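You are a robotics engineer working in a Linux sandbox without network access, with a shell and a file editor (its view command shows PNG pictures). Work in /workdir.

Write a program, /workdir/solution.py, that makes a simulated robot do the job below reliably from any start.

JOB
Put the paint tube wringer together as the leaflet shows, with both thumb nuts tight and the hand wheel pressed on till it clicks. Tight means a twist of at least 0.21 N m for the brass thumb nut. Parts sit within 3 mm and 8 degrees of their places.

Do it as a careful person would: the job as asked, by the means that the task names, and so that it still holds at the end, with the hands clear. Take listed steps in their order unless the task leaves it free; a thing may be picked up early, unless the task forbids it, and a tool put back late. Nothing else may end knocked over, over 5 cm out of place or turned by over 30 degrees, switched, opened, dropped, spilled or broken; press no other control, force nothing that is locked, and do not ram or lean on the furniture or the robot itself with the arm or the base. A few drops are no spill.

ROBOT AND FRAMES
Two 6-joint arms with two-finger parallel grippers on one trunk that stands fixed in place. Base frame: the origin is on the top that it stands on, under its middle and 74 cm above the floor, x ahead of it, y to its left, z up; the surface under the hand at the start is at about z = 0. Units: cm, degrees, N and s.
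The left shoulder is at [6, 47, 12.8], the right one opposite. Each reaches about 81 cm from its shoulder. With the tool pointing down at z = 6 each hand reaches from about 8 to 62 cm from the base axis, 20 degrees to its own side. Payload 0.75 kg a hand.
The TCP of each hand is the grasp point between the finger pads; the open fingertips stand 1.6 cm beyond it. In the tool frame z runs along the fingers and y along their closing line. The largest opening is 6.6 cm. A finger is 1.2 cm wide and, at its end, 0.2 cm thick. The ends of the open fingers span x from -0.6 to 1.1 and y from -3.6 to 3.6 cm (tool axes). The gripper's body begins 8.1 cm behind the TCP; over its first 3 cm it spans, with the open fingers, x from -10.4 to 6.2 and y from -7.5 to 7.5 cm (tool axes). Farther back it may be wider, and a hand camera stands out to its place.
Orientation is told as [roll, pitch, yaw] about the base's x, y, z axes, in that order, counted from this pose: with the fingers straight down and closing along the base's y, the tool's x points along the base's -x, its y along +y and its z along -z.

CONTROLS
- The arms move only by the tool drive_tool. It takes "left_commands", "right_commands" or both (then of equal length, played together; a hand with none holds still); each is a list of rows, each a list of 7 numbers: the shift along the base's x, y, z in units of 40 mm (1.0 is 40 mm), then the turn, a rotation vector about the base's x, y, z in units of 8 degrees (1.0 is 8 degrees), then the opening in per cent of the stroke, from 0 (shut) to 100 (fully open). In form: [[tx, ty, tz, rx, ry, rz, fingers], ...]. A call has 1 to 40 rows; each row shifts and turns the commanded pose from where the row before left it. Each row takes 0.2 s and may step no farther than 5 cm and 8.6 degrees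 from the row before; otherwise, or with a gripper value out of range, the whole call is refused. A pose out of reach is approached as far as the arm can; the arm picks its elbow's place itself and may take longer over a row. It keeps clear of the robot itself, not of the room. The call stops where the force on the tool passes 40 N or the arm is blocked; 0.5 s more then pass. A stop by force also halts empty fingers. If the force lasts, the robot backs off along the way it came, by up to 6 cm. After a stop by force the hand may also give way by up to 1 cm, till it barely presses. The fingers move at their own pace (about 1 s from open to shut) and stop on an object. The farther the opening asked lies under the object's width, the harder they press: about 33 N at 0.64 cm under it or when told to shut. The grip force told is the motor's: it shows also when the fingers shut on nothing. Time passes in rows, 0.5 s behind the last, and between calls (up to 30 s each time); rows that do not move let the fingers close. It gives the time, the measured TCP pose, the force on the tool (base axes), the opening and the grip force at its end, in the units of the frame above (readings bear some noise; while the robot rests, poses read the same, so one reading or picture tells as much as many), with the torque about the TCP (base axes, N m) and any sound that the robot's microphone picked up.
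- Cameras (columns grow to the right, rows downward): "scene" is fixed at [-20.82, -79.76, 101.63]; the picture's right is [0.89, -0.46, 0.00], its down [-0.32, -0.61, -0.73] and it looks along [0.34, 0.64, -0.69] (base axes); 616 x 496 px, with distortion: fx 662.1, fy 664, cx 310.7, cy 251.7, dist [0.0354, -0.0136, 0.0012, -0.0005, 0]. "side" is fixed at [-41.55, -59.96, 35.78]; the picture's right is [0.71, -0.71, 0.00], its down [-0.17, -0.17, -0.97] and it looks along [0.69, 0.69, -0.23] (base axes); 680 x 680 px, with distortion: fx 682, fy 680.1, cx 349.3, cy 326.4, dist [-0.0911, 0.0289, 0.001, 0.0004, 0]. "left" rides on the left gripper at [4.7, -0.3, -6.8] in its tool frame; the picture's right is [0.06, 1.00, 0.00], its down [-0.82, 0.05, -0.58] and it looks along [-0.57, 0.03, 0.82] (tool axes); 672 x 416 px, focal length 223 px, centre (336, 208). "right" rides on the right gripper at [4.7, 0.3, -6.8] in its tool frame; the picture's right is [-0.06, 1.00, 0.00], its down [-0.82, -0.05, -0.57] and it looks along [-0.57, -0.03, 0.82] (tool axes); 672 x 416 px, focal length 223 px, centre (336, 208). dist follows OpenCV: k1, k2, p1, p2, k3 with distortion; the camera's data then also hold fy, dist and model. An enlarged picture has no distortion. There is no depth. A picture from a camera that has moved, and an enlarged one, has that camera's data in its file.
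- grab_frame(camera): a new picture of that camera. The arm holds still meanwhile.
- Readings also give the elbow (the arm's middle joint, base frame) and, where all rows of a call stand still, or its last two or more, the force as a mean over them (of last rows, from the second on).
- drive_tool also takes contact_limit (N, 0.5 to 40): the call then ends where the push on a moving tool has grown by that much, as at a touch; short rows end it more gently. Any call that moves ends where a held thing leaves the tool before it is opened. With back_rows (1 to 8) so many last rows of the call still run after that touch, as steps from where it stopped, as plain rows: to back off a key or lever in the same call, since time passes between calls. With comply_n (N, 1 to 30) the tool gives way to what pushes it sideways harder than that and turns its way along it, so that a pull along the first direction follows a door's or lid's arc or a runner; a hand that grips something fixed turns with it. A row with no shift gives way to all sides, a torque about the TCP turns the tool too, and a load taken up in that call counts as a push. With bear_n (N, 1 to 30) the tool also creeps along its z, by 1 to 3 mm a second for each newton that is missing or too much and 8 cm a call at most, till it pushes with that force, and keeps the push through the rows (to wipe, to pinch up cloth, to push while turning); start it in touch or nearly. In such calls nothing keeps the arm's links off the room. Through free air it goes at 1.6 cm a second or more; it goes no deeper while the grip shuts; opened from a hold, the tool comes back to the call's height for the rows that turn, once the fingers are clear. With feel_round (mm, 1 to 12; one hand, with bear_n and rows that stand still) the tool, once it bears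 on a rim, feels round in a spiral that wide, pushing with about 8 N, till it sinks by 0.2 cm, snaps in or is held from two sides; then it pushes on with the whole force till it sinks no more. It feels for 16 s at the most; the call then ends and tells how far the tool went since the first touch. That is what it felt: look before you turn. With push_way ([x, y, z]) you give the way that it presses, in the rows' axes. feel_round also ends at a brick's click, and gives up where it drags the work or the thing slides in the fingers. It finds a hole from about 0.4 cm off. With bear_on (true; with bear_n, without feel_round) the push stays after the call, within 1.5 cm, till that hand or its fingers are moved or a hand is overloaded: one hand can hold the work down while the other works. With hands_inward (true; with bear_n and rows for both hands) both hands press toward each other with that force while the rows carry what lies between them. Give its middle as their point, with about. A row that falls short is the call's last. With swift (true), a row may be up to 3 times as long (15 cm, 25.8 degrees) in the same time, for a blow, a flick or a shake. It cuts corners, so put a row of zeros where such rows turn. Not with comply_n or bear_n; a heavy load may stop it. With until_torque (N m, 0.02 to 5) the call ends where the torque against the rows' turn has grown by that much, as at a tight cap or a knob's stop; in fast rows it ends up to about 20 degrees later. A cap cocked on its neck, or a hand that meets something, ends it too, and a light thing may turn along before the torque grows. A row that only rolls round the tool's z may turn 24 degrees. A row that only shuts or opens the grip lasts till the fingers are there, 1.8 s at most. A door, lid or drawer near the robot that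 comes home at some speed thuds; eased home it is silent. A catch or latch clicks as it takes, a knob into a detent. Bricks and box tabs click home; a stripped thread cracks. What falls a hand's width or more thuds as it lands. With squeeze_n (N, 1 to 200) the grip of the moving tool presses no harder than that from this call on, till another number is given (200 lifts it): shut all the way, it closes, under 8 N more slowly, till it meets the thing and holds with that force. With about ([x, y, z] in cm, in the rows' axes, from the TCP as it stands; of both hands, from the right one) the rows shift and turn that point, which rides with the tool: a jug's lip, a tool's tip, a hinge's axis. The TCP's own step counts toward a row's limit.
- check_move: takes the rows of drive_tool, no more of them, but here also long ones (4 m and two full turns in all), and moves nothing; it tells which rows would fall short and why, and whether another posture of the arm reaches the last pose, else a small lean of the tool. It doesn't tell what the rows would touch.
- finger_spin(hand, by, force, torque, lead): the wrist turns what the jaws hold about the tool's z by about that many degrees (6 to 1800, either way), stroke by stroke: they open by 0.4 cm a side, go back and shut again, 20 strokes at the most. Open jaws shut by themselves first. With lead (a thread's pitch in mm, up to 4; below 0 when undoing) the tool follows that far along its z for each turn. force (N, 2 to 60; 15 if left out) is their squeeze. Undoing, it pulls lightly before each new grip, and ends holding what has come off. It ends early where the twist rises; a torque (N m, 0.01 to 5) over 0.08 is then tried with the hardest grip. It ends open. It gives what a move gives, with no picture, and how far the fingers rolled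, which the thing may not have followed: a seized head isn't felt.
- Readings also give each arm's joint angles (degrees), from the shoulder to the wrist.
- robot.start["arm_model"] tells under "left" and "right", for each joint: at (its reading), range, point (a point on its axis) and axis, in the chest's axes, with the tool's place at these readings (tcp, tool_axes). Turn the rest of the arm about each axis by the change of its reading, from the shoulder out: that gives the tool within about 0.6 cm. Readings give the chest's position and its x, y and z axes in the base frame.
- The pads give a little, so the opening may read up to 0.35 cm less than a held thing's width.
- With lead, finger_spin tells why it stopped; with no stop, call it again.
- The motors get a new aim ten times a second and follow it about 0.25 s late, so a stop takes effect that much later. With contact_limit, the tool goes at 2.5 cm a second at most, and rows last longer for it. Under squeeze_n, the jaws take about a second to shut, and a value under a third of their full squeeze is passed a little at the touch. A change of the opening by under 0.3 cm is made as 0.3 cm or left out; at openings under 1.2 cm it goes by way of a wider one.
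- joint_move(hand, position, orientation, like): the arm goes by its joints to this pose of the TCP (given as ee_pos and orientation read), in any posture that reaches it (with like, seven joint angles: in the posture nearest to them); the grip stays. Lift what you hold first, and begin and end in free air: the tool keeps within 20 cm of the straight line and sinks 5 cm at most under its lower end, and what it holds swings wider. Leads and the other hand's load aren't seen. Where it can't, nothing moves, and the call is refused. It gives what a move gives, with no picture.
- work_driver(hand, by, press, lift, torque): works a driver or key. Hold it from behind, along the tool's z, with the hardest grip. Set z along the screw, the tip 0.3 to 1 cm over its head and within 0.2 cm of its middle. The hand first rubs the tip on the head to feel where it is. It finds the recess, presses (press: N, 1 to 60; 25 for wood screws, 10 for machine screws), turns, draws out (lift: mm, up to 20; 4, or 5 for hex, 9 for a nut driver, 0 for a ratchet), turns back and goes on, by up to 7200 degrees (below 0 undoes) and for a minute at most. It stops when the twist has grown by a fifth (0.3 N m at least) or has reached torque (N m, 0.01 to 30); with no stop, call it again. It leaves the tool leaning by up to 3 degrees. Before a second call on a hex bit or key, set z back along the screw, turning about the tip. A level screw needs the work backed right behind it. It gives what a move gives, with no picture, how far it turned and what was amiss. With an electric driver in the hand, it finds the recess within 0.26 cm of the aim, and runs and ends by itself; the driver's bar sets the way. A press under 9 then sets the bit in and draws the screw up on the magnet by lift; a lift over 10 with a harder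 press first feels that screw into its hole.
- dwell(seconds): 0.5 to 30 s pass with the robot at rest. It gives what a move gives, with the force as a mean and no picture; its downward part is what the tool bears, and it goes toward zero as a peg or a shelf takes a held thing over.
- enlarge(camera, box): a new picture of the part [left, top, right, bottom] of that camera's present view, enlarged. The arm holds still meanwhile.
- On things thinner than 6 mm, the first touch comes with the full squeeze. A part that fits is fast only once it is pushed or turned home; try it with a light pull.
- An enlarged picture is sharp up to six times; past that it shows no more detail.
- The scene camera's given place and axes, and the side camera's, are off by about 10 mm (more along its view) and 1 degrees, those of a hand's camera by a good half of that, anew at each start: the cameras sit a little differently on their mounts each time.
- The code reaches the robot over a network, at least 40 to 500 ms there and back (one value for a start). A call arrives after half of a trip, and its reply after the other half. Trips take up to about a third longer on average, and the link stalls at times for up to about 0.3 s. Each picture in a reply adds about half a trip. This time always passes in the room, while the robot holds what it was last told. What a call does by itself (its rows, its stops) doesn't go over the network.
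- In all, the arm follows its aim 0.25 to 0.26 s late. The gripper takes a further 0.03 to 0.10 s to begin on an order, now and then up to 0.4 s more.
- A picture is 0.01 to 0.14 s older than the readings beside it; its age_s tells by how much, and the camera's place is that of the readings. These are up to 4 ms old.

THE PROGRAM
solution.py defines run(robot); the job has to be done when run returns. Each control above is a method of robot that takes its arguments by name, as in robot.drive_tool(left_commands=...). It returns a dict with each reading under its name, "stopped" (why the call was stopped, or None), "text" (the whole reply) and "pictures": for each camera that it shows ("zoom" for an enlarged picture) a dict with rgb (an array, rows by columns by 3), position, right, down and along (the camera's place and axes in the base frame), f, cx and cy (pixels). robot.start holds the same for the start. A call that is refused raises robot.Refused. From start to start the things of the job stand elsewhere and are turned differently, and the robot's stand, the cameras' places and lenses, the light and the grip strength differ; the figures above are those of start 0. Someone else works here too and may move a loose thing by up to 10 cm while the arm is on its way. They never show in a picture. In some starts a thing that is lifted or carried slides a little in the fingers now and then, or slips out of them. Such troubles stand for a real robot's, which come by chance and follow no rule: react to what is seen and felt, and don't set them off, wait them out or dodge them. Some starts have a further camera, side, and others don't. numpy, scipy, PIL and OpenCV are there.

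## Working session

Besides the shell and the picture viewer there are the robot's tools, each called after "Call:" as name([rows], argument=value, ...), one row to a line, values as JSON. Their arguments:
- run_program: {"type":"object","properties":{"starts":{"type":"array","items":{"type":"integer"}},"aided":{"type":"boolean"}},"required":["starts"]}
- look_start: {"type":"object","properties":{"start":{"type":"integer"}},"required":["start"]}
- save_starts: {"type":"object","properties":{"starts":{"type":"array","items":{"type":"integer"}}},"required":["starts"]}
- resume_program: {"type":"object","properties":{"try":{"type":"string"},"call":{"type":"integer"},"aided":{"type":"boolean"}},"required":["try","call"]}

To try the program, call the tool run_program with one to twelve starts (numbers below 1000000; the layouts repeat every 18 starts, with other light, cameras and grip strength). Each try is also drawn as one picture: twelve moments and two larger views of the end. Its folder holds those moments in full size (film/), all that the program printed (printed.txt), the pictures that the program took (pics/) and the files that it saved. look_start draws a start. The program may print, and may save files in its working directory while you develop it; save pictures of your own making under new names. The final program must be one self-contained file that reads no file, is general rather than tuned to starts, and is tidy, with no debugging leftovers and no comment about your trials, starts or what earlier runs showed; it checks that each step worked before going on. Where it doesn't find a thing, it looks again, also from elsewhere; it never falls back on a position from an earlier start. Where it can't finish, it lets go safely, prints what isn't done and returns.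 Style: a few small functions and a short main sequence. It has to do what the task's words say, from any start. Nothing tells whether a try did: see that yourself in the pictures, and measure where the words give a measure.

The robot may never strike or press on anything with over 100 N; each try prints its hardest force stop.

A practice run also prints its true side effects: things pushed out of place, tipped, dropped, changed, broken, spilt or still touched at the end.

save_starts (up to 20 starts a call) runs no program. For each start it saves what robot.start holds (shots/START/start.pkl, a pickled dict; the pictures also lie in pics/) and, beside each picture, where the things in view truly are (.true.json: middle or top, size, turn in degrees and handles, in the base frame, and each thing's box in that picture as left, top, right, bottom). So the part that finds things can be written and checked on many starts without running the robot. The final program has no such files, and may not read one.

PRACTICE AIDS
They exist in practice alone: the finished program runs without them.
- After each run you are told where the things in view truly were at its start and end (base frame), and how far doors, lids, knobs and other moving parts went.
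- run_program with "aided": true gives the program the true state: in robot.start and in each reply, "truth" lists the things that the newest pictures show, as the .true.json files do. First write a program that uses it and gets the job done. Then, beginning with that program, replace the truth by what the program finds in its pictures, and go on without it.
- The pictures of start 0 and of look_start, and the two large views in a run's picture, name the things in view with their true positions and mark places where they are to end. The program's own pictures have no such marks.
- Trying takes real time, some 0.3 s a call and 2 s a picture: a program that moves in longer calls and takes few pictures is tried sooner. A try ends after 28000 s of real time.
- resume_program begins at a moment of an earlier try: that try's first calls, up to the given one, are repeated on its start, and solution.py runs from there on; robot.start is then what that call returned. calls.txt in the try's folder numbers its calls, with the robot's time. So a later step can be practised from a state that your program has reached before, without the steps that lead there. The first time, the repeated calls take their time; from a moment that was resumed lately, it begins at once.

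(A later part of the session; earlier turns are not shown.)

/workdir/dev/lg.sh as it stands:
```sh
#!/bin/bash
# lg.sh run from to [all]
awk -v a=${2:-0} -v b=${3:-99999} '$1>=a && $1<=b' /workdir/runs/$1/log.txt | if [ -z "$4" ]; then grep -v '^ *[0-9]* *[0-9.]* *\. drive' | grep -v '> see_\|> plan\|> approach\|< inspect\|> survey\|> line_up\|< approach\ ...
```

```bash
cd /workdir && dev/lg.sh 037_start24 380 400 | cut -c1-170; echo; dev/lg.sh 037_start21 40 131 | grep -v 'inspect' | cut -c1-130 | head -90
```

```text
 380 774.0 < reach_nut 0.12 cpu 0.5
 382 775.8 roll -158 -> -159 tq 0.36 w 2.68 [([31.4, 0.0, 12.0], 122.0), ([28.1, 4.7, 6.5], -93.0)]
 383 776.6 roll -156 -> -157 tq 0.35 w 2.68 [([31.4, 0.0, 12.0], 120.0), ([28.1, 4.7, 6.5], -93.0)]
 384 777.4 roll -154 -> -154 tq 0.25 w 2.68 [([31.4, 0.0, 12.0], 120.0), ([28.1, 4.7, 6.5], -93.0)]
 385 778.3 roll -151 -> -150 tq 0.28 w 2.68 [([31.4, 0.0, 12.0], 119.0), ([28.1, 4.7, 6.5], -93.0)]
 386 779.1 roll -147 -> -147 tq 0.20 w 2.68 [([31.4, 0.0, 12.0], 119.0), ([28.1, 4.7, 6.5], -93.0)]
 387 779.9 roll -144 -> -144 tq 0.13 w 2.66 [([31.4, 0.0, 12.0], 119.0), ([28.1, 4.7, 6.5], -93.0)]
 388 780.7 roll -141 -> -141 tq 0.07 w 2.64 [([31.4, 0.0, 12.0], 119.0), ([28.1, 4.7, 6.5], -93.0)]
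 389 781.5 roll -138 -> -138 tq 0.20 w 2.64 [([31.4, 0.0, 12.0], 119.0), ([28.1, 4.7, 6.5], -93.0)]
 391 783.9 > reach_nut left thumb nut
 392 784.7 . joint_ l 0 {'hand': 'left', 'position': [31.33, -0.34, 16.31], 'orientation': [-2.5, -0.3, 74.9]} [31.35 -0.36 16.02] w 4.42 F [ 0.3 -0.3 2.8] tq [0.02, 0.06
 393 785.5 roll -160 -> -159 tq -0.01 w 4.42 [([31.4, 0.0, 12.0], 119.0), ([28.1, 4.7, 6.5], -93.0)]
 394 785.5 see NUT 0.16 [32.11 -0.92 12.67] rot [-0.5 0.1 0.3] true [31.4, 0.0, 12.0] yaw 119.0 tilt 0 #182
 394 785.5 ! reach_nut it does not show on its stud
 394 785.5 ! tighten it does not show on its stud
 394 785.5 CHECKPOINT mishap thumb nut
 394 785.5 > recover thumb nut
 399 796.9 > check left thumb nut grip(w2.77 z[ 0. 0. -1.] p[0. 0. 1.25] True)
 400 796.9 see BRIDGED 0.84 [27.9 4.56 0.01] rot [-0.3 0.1 -2.8] #183

 40 78.5 see NUT 0.26 [31.21 9.19 2.05] rot [ 68.7 -65.6 -68.6] true [28.6, -6.4, 1.3] yaw 81.0 tilt 0 #34
 40 78.5 see NUT 0.38 [33.41 9.6 1.36] rot [50.9 5.2 -7.8] true [28.6, -6.4, 1.3] yaw 81.0 tilt 0 #35
 41 78.5 see BLOCK 0.30 [31.26 8.05 1.56] rot [-71.3 65.2 66.6] true [15.0, 2.7, 0.8] yaw -150.0 tilt 16 #36
 41 78.5 see BLOCK 0.50 [32.89 9.44 1.71] rot [41.1 -7.1 5.3] true [15.0, 2.7, 0.8] yaw -150.0 tilt 16 #37
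 42 78.5 see BLOCK 0.44 [14.91 2.49 0.61] rot [ -1.5 -3.9 120. ] true [15.0, 2.7, 0.8] yaw -150.0 tilt 16 #38
 42 78.5 see BLOCK 0.69 [15.08 3.01 1.17] rot [-10.2 -16.8 119.7] true [15.0, 2.7, 0.8] yaw -150.0 tilt 16 #39
 43 78.5 see BLOCK 0.31 [31.24 8.14 1.63] rot [-72.2 65.4 66.1] true [15.0, 2.7, 0.8] yaw -150.0 tilt 16 #40
 43 78.5 see BLOCK 0.49 [32.88 9.47 1.73] rot [40. -6.3 5.5] true [15.0, 2.7, 0.8] yaw -150.0 tilt 16 #41
 44 78.5 see BLOCK 0.71 [14.72 1.88 -0.11] rot [ -3. -6.9 118.9] true [15.0, 2.7, 0.8] yaw -150.0 tilt 16 #42
 44 78.5 see BLOCK 0.74 [15.11 3.12 1.27] rot [-10. -17.1 119.6] true [15.0, 2.7, 0.8] yaw -150.0 tilt 16 #43
 45 78.5 see BLOCK 0.00 [33.5 4.02 1.73] rot [-72.7 66.8 72.9] true [15.0, 2.7, 0.8] yaw -150.0 tilt 16 #44
 45 78.5 see BLOCK 0.62 [33.08 5.74 1.48] rot [-27.3 19.4 100.3] true [15.0, 2.7, 0.8] yaw -150.0 tilt 16 #45
 48 134.8 see WHEEL 0.30 [45.46 -1.94 2.41] rot [ -15.4 -121.9 -121.6] true [39.3, -24.6, 2.1] yaw -102.0 tilt 0 #46
 48 134.8 see WHEEL 0.35 [45.7 -2.2 1.8] rot [ 43.7 -23.6 5.2] true [39.3, -24.6, 2.1] yaw -102.0 tilt 0 #47
 49 134.8 see NUT 0.76 [28.38 -6.69 0.93] rot [-0.1 -0.3 -3. ] true [28.6, -6.4, 1.3] yaw 81.0 tilt 0 #48
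 49 134.8 see NUT 0.76 [28.38 -6.7 0.95] rot [-0.1 0.1 19. ] true [28.6, -6.4, 1.3] yaw 81.0 tilt 0 #49
 50 134.8 see NUT 0.32 [15.89 2.83 1.39] rot [51.7 90.5 91.5] true [28.6, -6.4, 1.3] yaw 81.0 tilt 0 #50
 50 134.8 see NUT 0.26 [14.52 2.18 1.35] rot [ -0.5 14.3 173.3] true [28.6, -6.4, 1.3] yaw 81.0 tilt 0 #51
 51 134.8 see NUT 0.35 [32.51 6.16 2.1 ] rot [ 71.1 -75.5 -69.6] true [28.6, -6.4, 1.3] yaw 81.0 tilt 0 #52
 51 134.8 see NUT 0.35 [33.3 5.13 1.52] rot [ -1.1 -83.9 -156.1] true [28.6, -6.4, 1.3] yaw 81.0 tilt 0 #53
 52 134.8 see NUT 0.31 [ 25.33 -12.93 2.04] rot [ 84.1 -46.1 -43.9] true [28.6, -6.4, 1.3] yaw 81.0 tilt 0 #54
 52 134.8 see NUT 0.25 [ 24.99 -13.8 2.12] rot [ 17.9 -70.2 -157.4] true [28.6, -6.4, 1.3] yaw 81.0 tilt 0 #55
 53 134.8 see BLOCK 0.75 [ 25.36 -13.19 1.47] rot [ -1.1 -2. 122. ] true [25.6, -12.8, 1.3] yaw 33.0 tilt 0 #56
 53 134.8 see BLOCK 0.74 [ 25.33 -13.13 1.47] rot [ 6.2 -7. 122.2] true [25.6, -12.8, 1.3] yaw 33.0 tilt 0 #57
 56 165.2 see PLATE 0.38 [ 48.99 -20.29 0.56] rot [ 124.5 -126.8 -1.6] true [34.5, 24.0, 1.8] yaw -90.0 tilt 0 #58
 56 165.2 see PLATE 0.38 [ 48.8 -20.36 0.92] rot [ 5.2 1.4 88.9] true [34.5, 24.0, 1.8] yaw -90.0 tilt 0 #59
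 57 165.2 see WHEEL 0.83 [ 39.12 -24.92 2.02] rot [ 0. -0. 3.5] true [39.3, -24.6, 2.1] yaw -102.0 tilt 0 #60
 57 165.2 see WHEEL 0.83 [ 39.12 -24.92 2.02] rot [ 0. -0. 3.5] true [39.3, -24.6, 2.1] yaw -102.0 tilt 0 #61
 58 165.2 see NUT 0.81 [ 1.71 -18.71 0.71] rot [-0.4 0. 1.5] true [1.8, -18.4, 0.7] yaw -30.0 tilt 0 #62
 58 165.2 see NUT 0.82 [ 1.72 -18.72 0.73] rot [ -0.3 0.7 136.9] true [1.8, -18.4, 0.7] yaw -30.0 tilt 0 #63
 59 165.2 see BLOCK 0.80 [ 23.76 -23.88 1.19] rot [ 0.6 -0.2 40.1] true [23.9, -23.6, 1.3] yaw -50.0 tilt 0 #64
 59 165.2 see BLOCK 0.80 [ 23.76 -23.88 1.19] rot [ 0.8 -0.3 40.1] true [23.9, -23.6, 1.3] yaw -50.0 tilt 0 #65
 60 165.2 see BLOCK 0.81 [ 14.84 -30.07 0.69] rot [ 0.6 0.8 141.6] true [15.0, -29.8, 0.7] yaw 52.0 tilt 0 #66
 60 165.2 see BLOCK 0.81 [ 14.84 -30.07 0.69] rot [ 0.8 0.9 141.6] true [15.0, -29.8, 0.7] yaw 52.0 tilt 0 #67
 63 191.1 see PLATE 0.40 [13.45 9.22 0.5 ] rot [ 0.2 -173.9 -1.3] true [34.5, 24.0, 1.8] yaw -90.0 tilt 0 #68
 63 191.1 see PLATE 0.41 [10.01 8.63 0.41] rot [-2.2 15.4 88.9] true [34.5, 24.0, 1.8] yaw -90.0 tilt 0 #69
 64 191.1 see PLATE 0.29 [13.44 5.36 0.32] rot [-0.3 5.9 0.3] true [34.5, 24.0, 1.8] yaw -90.0 tilt 0 #70
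 64 191.1 see PLATE 0.37 [13.45 5.22 0.43] rot [-9.9 8.7 0.9] true [34.5, 24.0, 1.8] yaw -90.0 tilt 0 #71
 68 204.0 see PLATE 0.47 [ 33.73 -27.75 2.39] rot [ 69.2 69.1 -69.8] true [34.5, 24.0, 1.8] yaw -90.0 tilt 0 #72
 68 204.0 see PLATE 0.15 [ 33.26 -27.08 0.25] rot [ -3.7 16.8 157.9] true [34.5, 24.0, 1.8] yaw -90.0 tilt 0 #73
 69 204.0 see PLATE 0.40 [46.1 -0.72 0.77] rot [ 0.4 10.2 -1.7] true [34.5, 24.0, 1.8] yaw -90.0 tilt 0 #74
 69 204.0 see PLATE 0.42 [46.11 -0.65 0.49] rot [-0.5 12.6 -1.9] true [34.5, 24.0, 1.8] yaw -90.0 tilt 0 #75
 70 204.0 see PLATE 0.43 [ 43.61 -10.82 2.57] rot [ 1.1 83.1 -1.5] true [34.5, 24.0, 1.8] yaw -90.0 tilt 0 #76
 70 204.0 see PLATE 0.28 [45.96 -9.83 0.41] rot [-10.8 6.4 175.6] true [34.5, 24.0, 1.8] yaw -90.0 tilt 0 #77
 74 221.6 see PLATE 0.42 [46.53 12.63 0.63] rot [ 11.1 -1.3 178.3] true [34.5, 24.0, 1.8] yaw -90.0 tilt 0 #78
 74 221.6 see PLATE 0.48 [46.8 12.35 0.53] rot [-16.7 4.7 177.3] true [34.5, 24.0, 1.8] yaw -90.0 tilt 0 #79
 75 221.6 see PLATE 0.45 [46.36 5.76 0.51] rot [ -2.1 -172.3 -1. ] true [34.5, 24.0, 1.8] yaw -90.0 tilt 0 #80
 75 221.6 see PLATE 0.52 [46.55 3.06 0.5 ] rot [-16.6 10.6 176.7] true [34.5, 24.0, 1.8] yaw -90.0 tilt 0 #81
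 76 221.6 see PLATE 0.48 [46.09 -4.1 0.52] rot [ 0.2 7.7 -1.5] true [34.5, 24.0, 1.8] yaw -90.0 tilt 0 #82
 76 221.6 see PLATE 0.51 [46.37 -4.06 0.45] rot [-16.9 0.5 177.6] true [34.5, 24.0, 1.8] yaw -90.0 tilt 0 #83
 80 239.3 see PLATE 0.38 [ 22.06 -27.69 2.48] rot [ 69.7 67.8 -68.9] true [34.5, 24.0, 1.8] yaw -90.0 tilt 0 #84
 80 239.3 see PLATE 0.15 [ 21.28 -28.72 0.54] rot [ -7.5 -3.6 139.7] true [34.5, 24.0, 1.8] yaw -90.0 tilt 0 #85
 81 239.3 see PLATE 0.29 [ 15.29 -19.1 2.18] rot [ 0.3 87.7 0.4] true [34.5, 24.0, 1.8] yaw -90.0 tilt 0 #86
 81 239.3 see PLATE 0.25 [ 13.5 -20.33 0.39] rot [ -5.7 -8. -179.7] true [34.5, 24.0, 1.8] yaw -90.0 tilt 0 #87
 82 239.3 see PLATE 0.43 [31.69 1.86 1.03] rot [173.8 -40.6 -0.5] true [34.5, 24.0, 1.8] yaw -90.0 tilt 0 #88
 82 239.3 see PLATE 0.32 [31.1 0.66 1.38] rot [ -3. 11.4 153.2] true [34.5, 24.0, 1.8] yaw -90.0 tilt 0 #89
 86 255.1 see PLATE 0.36 [29.86 25.77 1.02] rot [-0. 0.1 0.2] true [34.5, 24.0, 1.8] yaw -90.0 tilt 0 #90
 86 255.1 see PLATE 0.37 [29.82 25.8 0.95] rot [ -1.7 -14.6 -0.4] true [34.5, 24.0, 1.8] yaw -90.0 tilt 0 #91
 87 255.1 see PLATE 0.54 [ 1.65 -6.63 2.33] rot [-111.1 22.5 117.6] true [34.5, 24.0, 1.8] yaw -90.0 tilt 0 #92
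 87 255.1 see PLATE 0.11 [ 1.37 -3.87 0.37] rot [ -3.6 -4.2 163.4] true [34.5, 24.0, 1.8] yaw -90.0 tilt 0 #93
 88 255.1 see PLATE 0.42 [24.8 26.6 2.88] rot [ 122.5 9.5 -122.1] true [34.5, 24.0, 1.8] yaw -90.0 tilt 0 #94
 88 255.1 see PLATE 0.18 [23.21 25.72 1.39] rot [ 4.2 -7.7 0.7] true [34.5, 24.0, 1.8] yaw -90.0 tilt 0 #95
 92 273.2 see PLATE 0.31 [31.11 20.82 0.91] rot [ 126.3 -127.7 2.3] true [34.5, 24.0, 1.8] yaw -90.0 tilt 0 #96
 92 273.2 see PLATE 0.23 [31.14 20.31 1.16] rot [ 8.2 0.2 89. ] true [34.5, 24.0, 1.8] yaw -90.0 tilt 0 #97
 93 273.2 see PLATE 0.32 [31.1 20.78 1. ] rot [-1.1 0. 89.5] true [34.5, 24.0, 1.8] yaw -90.0 tilt 0 #98
 93 273.2 see PLATE 0.32 [31.11 20.76 0.89] rot [-4. 1.9 88.7] true [34.5, 24.0, 1.8] yaw -90.0 tilt 0 #99
 94 273.2 see PLATE 0.59 [46.3 15.53 2.22] rot [ 19.4 83.9 -20.7] true [34.5, 24.0, 1.8] yaw -90.0 tilt 0 #100
 94 273.2 see PLATE 0.18 [47.04 18.99 0.39] rot [ 3.7 4.9 175.2] true [34.5, 24.0, 1.8] yaw -90.0 tilt 0 #101
 98 294.1 see PLATE 0.43 [11.47 8.66 0.49] rot [-0.5 0.6 90.3] true [34.5, 24.0, 1.8] yaw -90.0 tilt 0 #102
 98 294.1 see PLATE 0.49 [9.75 8.65 0.38] rot [14.2 15.9 89.2] true [34.5, 24.0, 1.8] yaw -90.0 tilt 0 #103
 99 294.1 see PLATE 0.65 [24.33 11.04 3.11] rot [-68.1 68.4 71.1] true [34.5, 24.0, 1.8] yaw -90.0 tilt 0 #104
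 99 294.1 see PLATE 0.13 [22.34 10.48 1.01] rot [ 2.7 4.1 64. ] true [34.5, 24.0, 1.8] yaw -90.0 tilt 0 #105
 100 294.1 see PLATE 0.52 [ 46. -10.61 0.59] rot [ 0.2 3.2 -1.4] true [34.5, 24.0, 1.8] yaw -90.0 tilt 0 #106
 100 294.1 see PLATE 0.49 [ 46.03 -10.56 0.47] rot [3.8 4.1 0.3] true [34.5, 24.0, 1.8] yaw -90.0 tilt 0 #107
 104 314.4 see PLATE 0.30 [ 15.6 -21.84 2.38] rot [-122.3 -1.5 129.6] true [34.5, 24.0, 1.8] yaw -90.0 tilt 0 #108
 104 314.4 see PLATE 0.21 [ 13.59 -20.16 0.42] rot [ 12.3 -1.9 179.4] true [34.5, 24.0, 1.8] yaw -90.0 tilt 0 #109
 105 314.4 see PLATE 0.33 [ 21.27 -25.27 0.78] rot [-126.1 126.2 2.7] true [34.5, 24.0, 1.8] yaw -90.0 tilt 0 #110
 105 314.4 see PLATE 0.30 [ 21.32 -25.23 0.91] rot [ 5. 2.6 89.7] true [34.5, 24.0, 1.8] yaw -90.0 tilt 0 #111
 106 314.4 see PLATE 0.29 [ 15.6 -18.92 2.24] rot [-122.6 -1.1 129.8] true [34.5, 24.0, 1.8] yaw -90.0 tilt 0 #112
 106 314.4 see PLATE 0.21 [ 13.63 -15.35 0.48] rot [-0.8 8.5 -0. ] true [34.5, 24.0, 1.8] yaw -90.0 tilt 0 #113
 109 331.1 see PLATE 0.83 [34.31 23.82 1.74] rot [-0.2 -0.5 -0. ] true [34.5, 24.0, 1.8] yaw -90.0 tilt 0 #114
 109 331.1 see PLATE 0.83 [34.3 23.82 1.74] rot [-0.2 -0.5 -0. ] true [34.5, 24.0, 1.8] yaw -90.0 tilt 0 #115
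 109 331.1 < survey None cpu 192.0
 109 331.1 CHECKPOINT before brass roller
 109 331.1 > fetch brass roller
 109 331.1 < plan (left,grip(w2.48 z[ 0. 0. -1.] p[0. 0. 1.] True),[19.73 23.92 2.3 ],None) cpu 0.0
 111 345.2 see BRASS 0.73 [19.69 23.74 2.39] rot [-0.3 -0.1 -0.1] true [20.0, 23.2, 2.4] yaw -56.0 tilt 90 #116
 111 345.2 see BRASS 0.73 [19.69 23.75 2.4 ] rot [-0.2 -3.2 -0.1] true [20.0, 23.2, 2.4] yaw -56.0 tilt 90 #117
 111 345.2 > grasp left brass roller grip(w2.48 z[ 0. 0. -1.] p[0. 0. 1.] True) [19.69 23.74 2.39]
 113 348.6 see BRASS 0.72 [19.65 23.77 2.37] rot [-0.1 0.1 -0.1] true [20.0, 23.2, 2.4] yaw -56.0 tilt 90 #118
```

```bash
cd /workdir && wc -l src/*.py && cat src/a_geo.py src/b_pic.py
```

```text
  140 src/a_geo.py
  149 src/b_pic.py
  193 src/c_shapes.py
  208 src/d_kin.py
  153 src/e_cal.py
   89 src/f_see.py
  157 src/g_pick.py
  178 src/h_fit.py
   52 src/m_main.py
  236 src/z_dev.py
 1555 total
import collections
import copy
import dataclasses
import functools
import itertools

import cv2
import numpy as np
from scipy.optimize import least_squares
from scipy.spatial import ConvexHull
from scipy.spatial.transform import Rotation

X, Y, Z = np.eye(3)


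# ---------------------------------------------------------------- poses

def unit(v):
    return v / np.linalg.norm(v, axis=-1, keepdims=True)


def turn(axis, degrees):
    return Rotation.from_rotvec(np.radians(degrees) * np.asarray(axis, float)).as_matrix()


def rotvec(R):
    return Rotation.from_matrix(R).as_rotvec()


def pose(p=(0, 0, 0), R=np.eye(3)):
    T = np.eye(4)
    T[:3, :3], T[:3, 3] = R, p
    return T


def inv(T):
    return pose(-T[:3, :3].T @ T[:3, 3], T[:3, :3].T)


def apply(T, points):
    return np.asarray(points, float) @ T[:3, :3].T + T[:3, 3]


def twist(T):
    """A pose as six numbers: shift and rotation vector."""
    return np.r_[T[:3, 3], rotvec(T[:3, :3])]


def untwist(v):
    return pose(v[:3], Rotation.from_rotvec(v[3:]).as_matrix())


def between(a, b):
    """The angle between two directions, in degrees."""
    return np.degrees(np.arctan2(np.linalg.norm(np.cross(a, b)), a @ b))


def onto(a, b):
    """The least turn that takes direction a to direction b."""
    return turn(unit(np.cross(a, b) + 1e-12), between(a, b))


# ---------------------------------------------------------------- shapes

def box(x, y, z):
    return np.array([(a, b, c) for a in x for b in y for c in z], float)


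def lathe(rings, at=(0, 0), sides=40):
    """Corners of a convex round body about z, from (height, radius) pairs."""
    a = np.arange(sides) * 2 * np.pi / sides
    return np.vstack([np.c_[at[0] + r * np.cos(a), at[1] + r * np.sin(a), np.full(sides, z)] for z, r in rings])


class Shape:
    """A union of convex bodies, with points along its edges to compare with pictures."""

    def __init__(self, bodies, spacing, holes=(), plain=()):
        hulls = [ConvexHull(b) for b in [*bodies, *plain]]
        self.corners = np.vstack([h.points[h.vertices] for h in hulls])
        self.radius = np.linalg.norm(np.ptp(self.corners, axis=0)) / 2
        self.planes = [np.unique(h.equations.round(6), axis=0) for h in hulls]
        rows = [self.edge_points(h, spacing) for h in hulls[:len(bodies)]]
        rows = np.vstack(rows) if rows else np.zeros((0, 12))
        rows = rows[self.stands_out(rows)]
        for centre, radius, up in holes:
            a = np.linspace(0, 2 * np.pi, int(12 * radius / spacing) + 8, endpoint=False)
            out = np.c_[np.cos(a), np.sin(a), 0 * a]
            rows = np.vstack([rows, np.c_[centre + radius * out, np.cross(Z, out), np.tile(np.r_[0, 0, up, 0, 0, up], (len(a), 1))]])
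        self.rows = rows
        self.keep(slice(None))

    def keep(self, which):
        self.points, self.along, self.n1, self.n2 = np.split(self.rows[which], 4, axis=1)
        bend = (self.n1 * self.n2).sum(1)
        self.sharp = (bend < 0.915) | (bend > 0.999999)

    @staticmethod
    def edge_points(hull, spacing):
        rows, normals = [], hull.equations[:, :3]
        for i, (corners, beside) in enumerate(zip(hull.simplices, hull.neighbors)):
            for k, j in enumerate(beside):
                if j > i and normals[i] @ normals[j] < 0.9999:
                    a, b = hull.points[np.delete(corners, k)]
                    n = int(np.linalg.norm(b - a) / spacing + (0.618 * len(rows)) % 1) or int(len(rows) % 2 == 0)
                    t = (np.arange(n)[:, None] + 0.5) / max(n, 1)
                    rows.append(np.c_[a + t * (b - a), np.tile(np.r_[unit(b - a), normals[i], normals[j]], (n, 1))])
        return np.vstack(rows)

    def stands_out(self, rows):
        """Tells the edges of the union from those that are buried or lie flush with another body."""
        p, along, n1, n2 = np.split(rows, 4, axis=1)
        filled = 0
        for a in (np.arange(16) + 0.5) * np.pi / 8:
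            filled = filled + self.inside(p + 0.01 * (np.cos(a) * n1 + np.sin(a) * np.cross(along, n1)))
        covered = self.inside(p + 0.01 * unit(n1 + n2))
        return (filled < 16) & ((filled < 8) | (filled > 9) | (~covered & ((n1 * n2).sum(1) > 0.9)))

    def inside(self, points, margin=0.0):
        hit = np.zeros(len(points), bool)
        for planes in self.planes:
            hit |= (points @ planes[:, :3].T + planes[:, 3]).max(1) < margin
        return hit

    def hides(self, eye, points, margin=-0.015):
        """Which of the points this shape hides from the eye (all in its own axes)."""
        hidden = np.zeros(len(points), bool)
        for planes in self.planes:
            start = planes[:, :3] @ eye + planes[:, 3] - margin
            rate = (points - eye) @ planes[:, :3].T
            t = -start / np.where(abs(rate) < 1e-9, 1e-9, rate)
            hidden |= np.where(rate < 0, t, 0).max(1) < np.where(rate >= 0, t, 1).min(1).clip(max=1)
        return hidden

    def facing(self, eye):
        """Edge points that show from the eye if nothing is in the way, and which of them are outline."""
        a, b = ((eye - self.points) * self.n1).sum(1) > 0, ((eye - self.points) * self.n2).sum(1) > 0
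        return (a != b) | (a & b & self.sharp), a != b


# ---------------------------------------------------------------- pictures

class View:
    """One picture, the pose of its camera, and the (shape, pose) of things that may be in the way."""

    def __init__(self, picture, camera, cover=()):
        self.rgb, self.camera, self.eye, self.cover = np.ascontiguousarray(picture['rgb']), camera, camera[:3, 3], list(cover)
        self.f, self.centre = picture['f'], np.array([picture['cx'], picture['cy']]) - 0.5
        self.size = np.array(self.rgb.shape[1::-1])
        self.tone = np.sqrt(self.rgb.astype(np.float32) / np.float32(max(np.percentile(self.rgb[::4, ::4], 90), 60)) + 0.01)
        self.blurred = {}

    def smooth(self, sigma):
        if sigma not in self.blurred:
            self.blurred[sigma] = cv2.GaussianBlur(self.tone, (0, 0), sigma)
        return self.blurred[sigma]

    def project(self, points):
        c = (points - self.eye) @ self.camera[:3, :3]
        return self.centre + self.f * c[..., :2] / np.maximum(c[..., 2:], 0.3)

    def ray(self, pixel):
        d = (np.asarray(pixel, float) - self.centre) / self.f
        return unit(np.concatenate([d, np.ones_like(d[..., :1])], -1)) @ self.camera[:3, :3].T

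    def shows(self, points):
        pixels = self.project(points)
        seen = ((pixels > 3) & (pixels < self.size - 4)).all(-1)
        for shape, T in self.cover:
            seen[seen] = ~shape.hides(apply(inv(T), self.eye), apply(inv(T), points[seen]))
        return seen


def sample(image, pixels):
    return cv2.remap(image, pixels.astype(np.float32), None, cv2.INTER_LINEAR, borderMode=cv2.BORDER_REPLICATE)


def shown(view, shape, T, most=1400):
    """Indices of the shape's edge points that the view would show at pose T."""
    eye = apply(inv(T), view.eye)
    index = np.flatnonzero(shape.facing(eye)[0])
    if len(index) > most:
        index = index[np.linspace(0, len(index) - 1, most).astype(int)]
    index = index[view.shows(apply(T, shape.points[index]))]
    return index[~shape.hides(eye, shape.points[index])]


def trace(view, shape, T, index):
    """Pixels of edge points, the directions across the edges, and how far each moves across per twist of the shape."""
    p, C = shape.points[index], inv(view.camera) @ T
    c, uv = apply(C, p), view.project(apply(T, p))
    across = unit(view.project(apply(T, p + 0.01 * shape.along[index])) - uv + 1e-12)[:, ::-1] * [-1, 1]
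    g = view.f / c[:, 2:] * np.c_[across, -(across * c[:, :2]).sum(1) / c[:, 2]] @ C[:3, :3]
    return uv, across, np.c_[g, np.cross(p, g)]


def steps_across(view, uv, across, reach):
    """Offsets along each point's cross line, and the strength of the colour step there (zero off the peaks)."""
    stride = max(1.0, reach / 12)
    s = np.arange(-int(reach / stride) - 2, int(reach / stride) + 3) * stride
    image, along = view.smooth(round(0.7 * stride, 1)), across[:, ::-1] * [-1, 1]
    profile = sum(sample(image, (uv + side * stride * along)[:, None] + s[:, None] * across[:, None]) for side in (-2, 0, 2))
    g = np.linalg.norm(profile[:, 2:] - profile[:, :-2], axis=2) / 3
    a, b, c = g[:, :-2], g[:, 1:-1], g[:, 2:]
    peak = (b > a) & (b >= c)
    offset = s[2:-2] + stride * 0.5 * (a - c) / np.minimum(a - 2 * b + c, -1e-9) * peak
    return offset, peak * b ** 2 / (b ** 2 + 0.05 ** 2)


def agreement(view, shape, T):
    """The share of the shape's edges that the picture bears out at pose T: in all, and in the direction where it is least."""
    index = shown(view, shape, T)
    if len(index) < 12:
        return 0.0
    uv, across, _ = trace(view, shape, T, index)
    offset, strength = steps_across(view, uv, across, 3)
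    met = (strength * np.exp(-0.5 * (offset / 1.2) ** 2)).max(1)
    least = np.linalg.eigvals(np.linalg.solve(across.T @ across + np.eye(2), (across.T * met) @ across)).real.min()
    return float(met.mean() + least) / 2


def leeway(shift, degrees, axes=np.eye(3)):
    """How far a pose may be off along and about the given axes, as a covariance in the base frame."""
    both = np.kron(np.eye(2), axes)
    return both @ np.diag(np.r_[np.ones(3) * shift, np.ones(3) * np.radians(degrees)] ** 2) @ both.T


def fit(view, shape, T, doubt, reaches=(16, 8, 4, 2.5), base=None):
    """Moves pose T till the shape's edges lie on the picture's, and gives the agreement and the pose.
    What the picture leaves open stays near base, within the doubt."""
    base = T if base is None else base
    both = np.kron(np.eye(2), base[:3, :3])
    hold = both.T @ np.linalg.inv(doubt) @ both
    for reach in reaches:
        index = shown(view, shape, T)
        if len(index) < 12:
            return 0.0, T
        uv, across, _ = trace(view, shape, T, index)
        offset, strength = steps_across(view, uv, across, reach)
        for sigma in reach * np.array([0.6, 0.5, 0.4, 0.3, 0.3]):
            now, _, J = trace(view, shape, T, index)
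            miss = offset - ((now - uv) * across).sum(1)[:, None]
            like = strength * np.exp(-0.5 * (miss / sigma) ** 2)
            share = 60 / len(index) / sigma ** 2 * like / (like.sum(1, keepdims=True) + 0.15)
            T = T @ untwist(np.linalg.solve((J.T * share.sum(1)) @ J + hold, J.T @ (share * miss).sum(1) - hold @ twist(inv(base) @ T)))
    return agreement(view, shape, T), T


def edge_maps(view, scale):
    """For eight directions, how strong an edge lies near each pixel of the picture shrunk by scale."""
    image = cv2.GaussianBlur(cv2.resize(view.tone, None, fx=1 / scale, fy=1 / scale, interpolation=cv2.INTER_AREA), (0, 0), 0.6)
    gx, gy = cv2.Sobel(image, -1, 1, 0) / 4, cv2.Sobel(image, -1, 0, 1) / 4
    xx, yy, xy = (gx * gx).sum(2), (gy * gy).sum(2), (gx * gy).sum(2)
    power, maps = xx + yy + 1e-9, []
    for a in np.arange(8) * np.pi / 8:
        aligned = (xx * np.cos(a) ** 2 + yy * np.sin(a) ** 2 + xy * np.sin(2 * a)) / power
        strength = (power / (power + 0.1 ** 2) * aligned ** 4).astype(np.float32)
        maps.append(cv2.GaussianBlur(cv2.dilate(strength, np.ones((2, 2))), (0, 0), 0.9))
    return np.array(maps)


def rank(view, shape, guesses, doubt):
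    """Slides each guessed pose over the picture as far as the doubt allows. Gives (score, pose), best first, and the grain in pixels."""
    per_cm = view.f / np.mean([np.linalg.norm(T[:3, 3] - view.eye) for T in guesses])
    scale = max(1.0, per_cm * (2 * shape.radius) ** 0.7 / 36)
    n = int(np.linalg.eigvalsh(doubt[:3, :3])[-1] ** 0.5 * per_cm / scale / 1.5) + 1
    shifts, pad = (np.mgrid[-n:n + 1, -n:n + 1].reshape(2, -1).T * 1.5).round().astype(int), 2 * n + 2
    maps, ranked = np.pad(edge_maps(view, scale), ((0, 0), (pad, pad), (pad, pad))), []
    for T in guesses:
        index = shown(view, shape, T, most=140)
        if len(index) >= 14:
            uv, across, _ = trace(view, shape, T, index)
            u, v = ((uv + 0.5) / scale + 0.5).astype(int).T + pad
            k = (np.arctan2(across[:, 1], across[:, 0]) * 8 / np.pi).round().astype(int) % 8
            score = maps.take(np.ravel_multi_index((k, v, u), maps.shape) + (shifts @ [1, maps.shape[2]])[:, None]).sum(1) / (len(index) + 10)
            middle = apply(T, shape.points[index].mean(0))
            J = (view.project(middle + 0.01 * np.eye(3)) - view.project(middle)).T / 0.01
            slide = doubt[:3, :3] @ J.T @ np.linalg.solve(J @ doubt[:3, :3] @ J.T, scale * shifts[score.argmax()])
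            ranked.append((score.max(), pose(slide) @ T))
    return sorted(ranked, key=lambda r: -r[0]), scale


def search(view, shape, guesses, doubt, keep=6):
    """The agreement and the pose of the best fit that the guesses lead to."""
    ranked, scale = rank(view, shape, guesses, doubt)
    fits = [fit(view, shape, T, doubt, np.maximum(scale * np.array([4, 2.5, 1.5, 1, 0]), 2.5)) for _, T in ranked[:keep]]
    return max(fits, key=lambda r: r[0], default=(0.0, guesses[0]))
```

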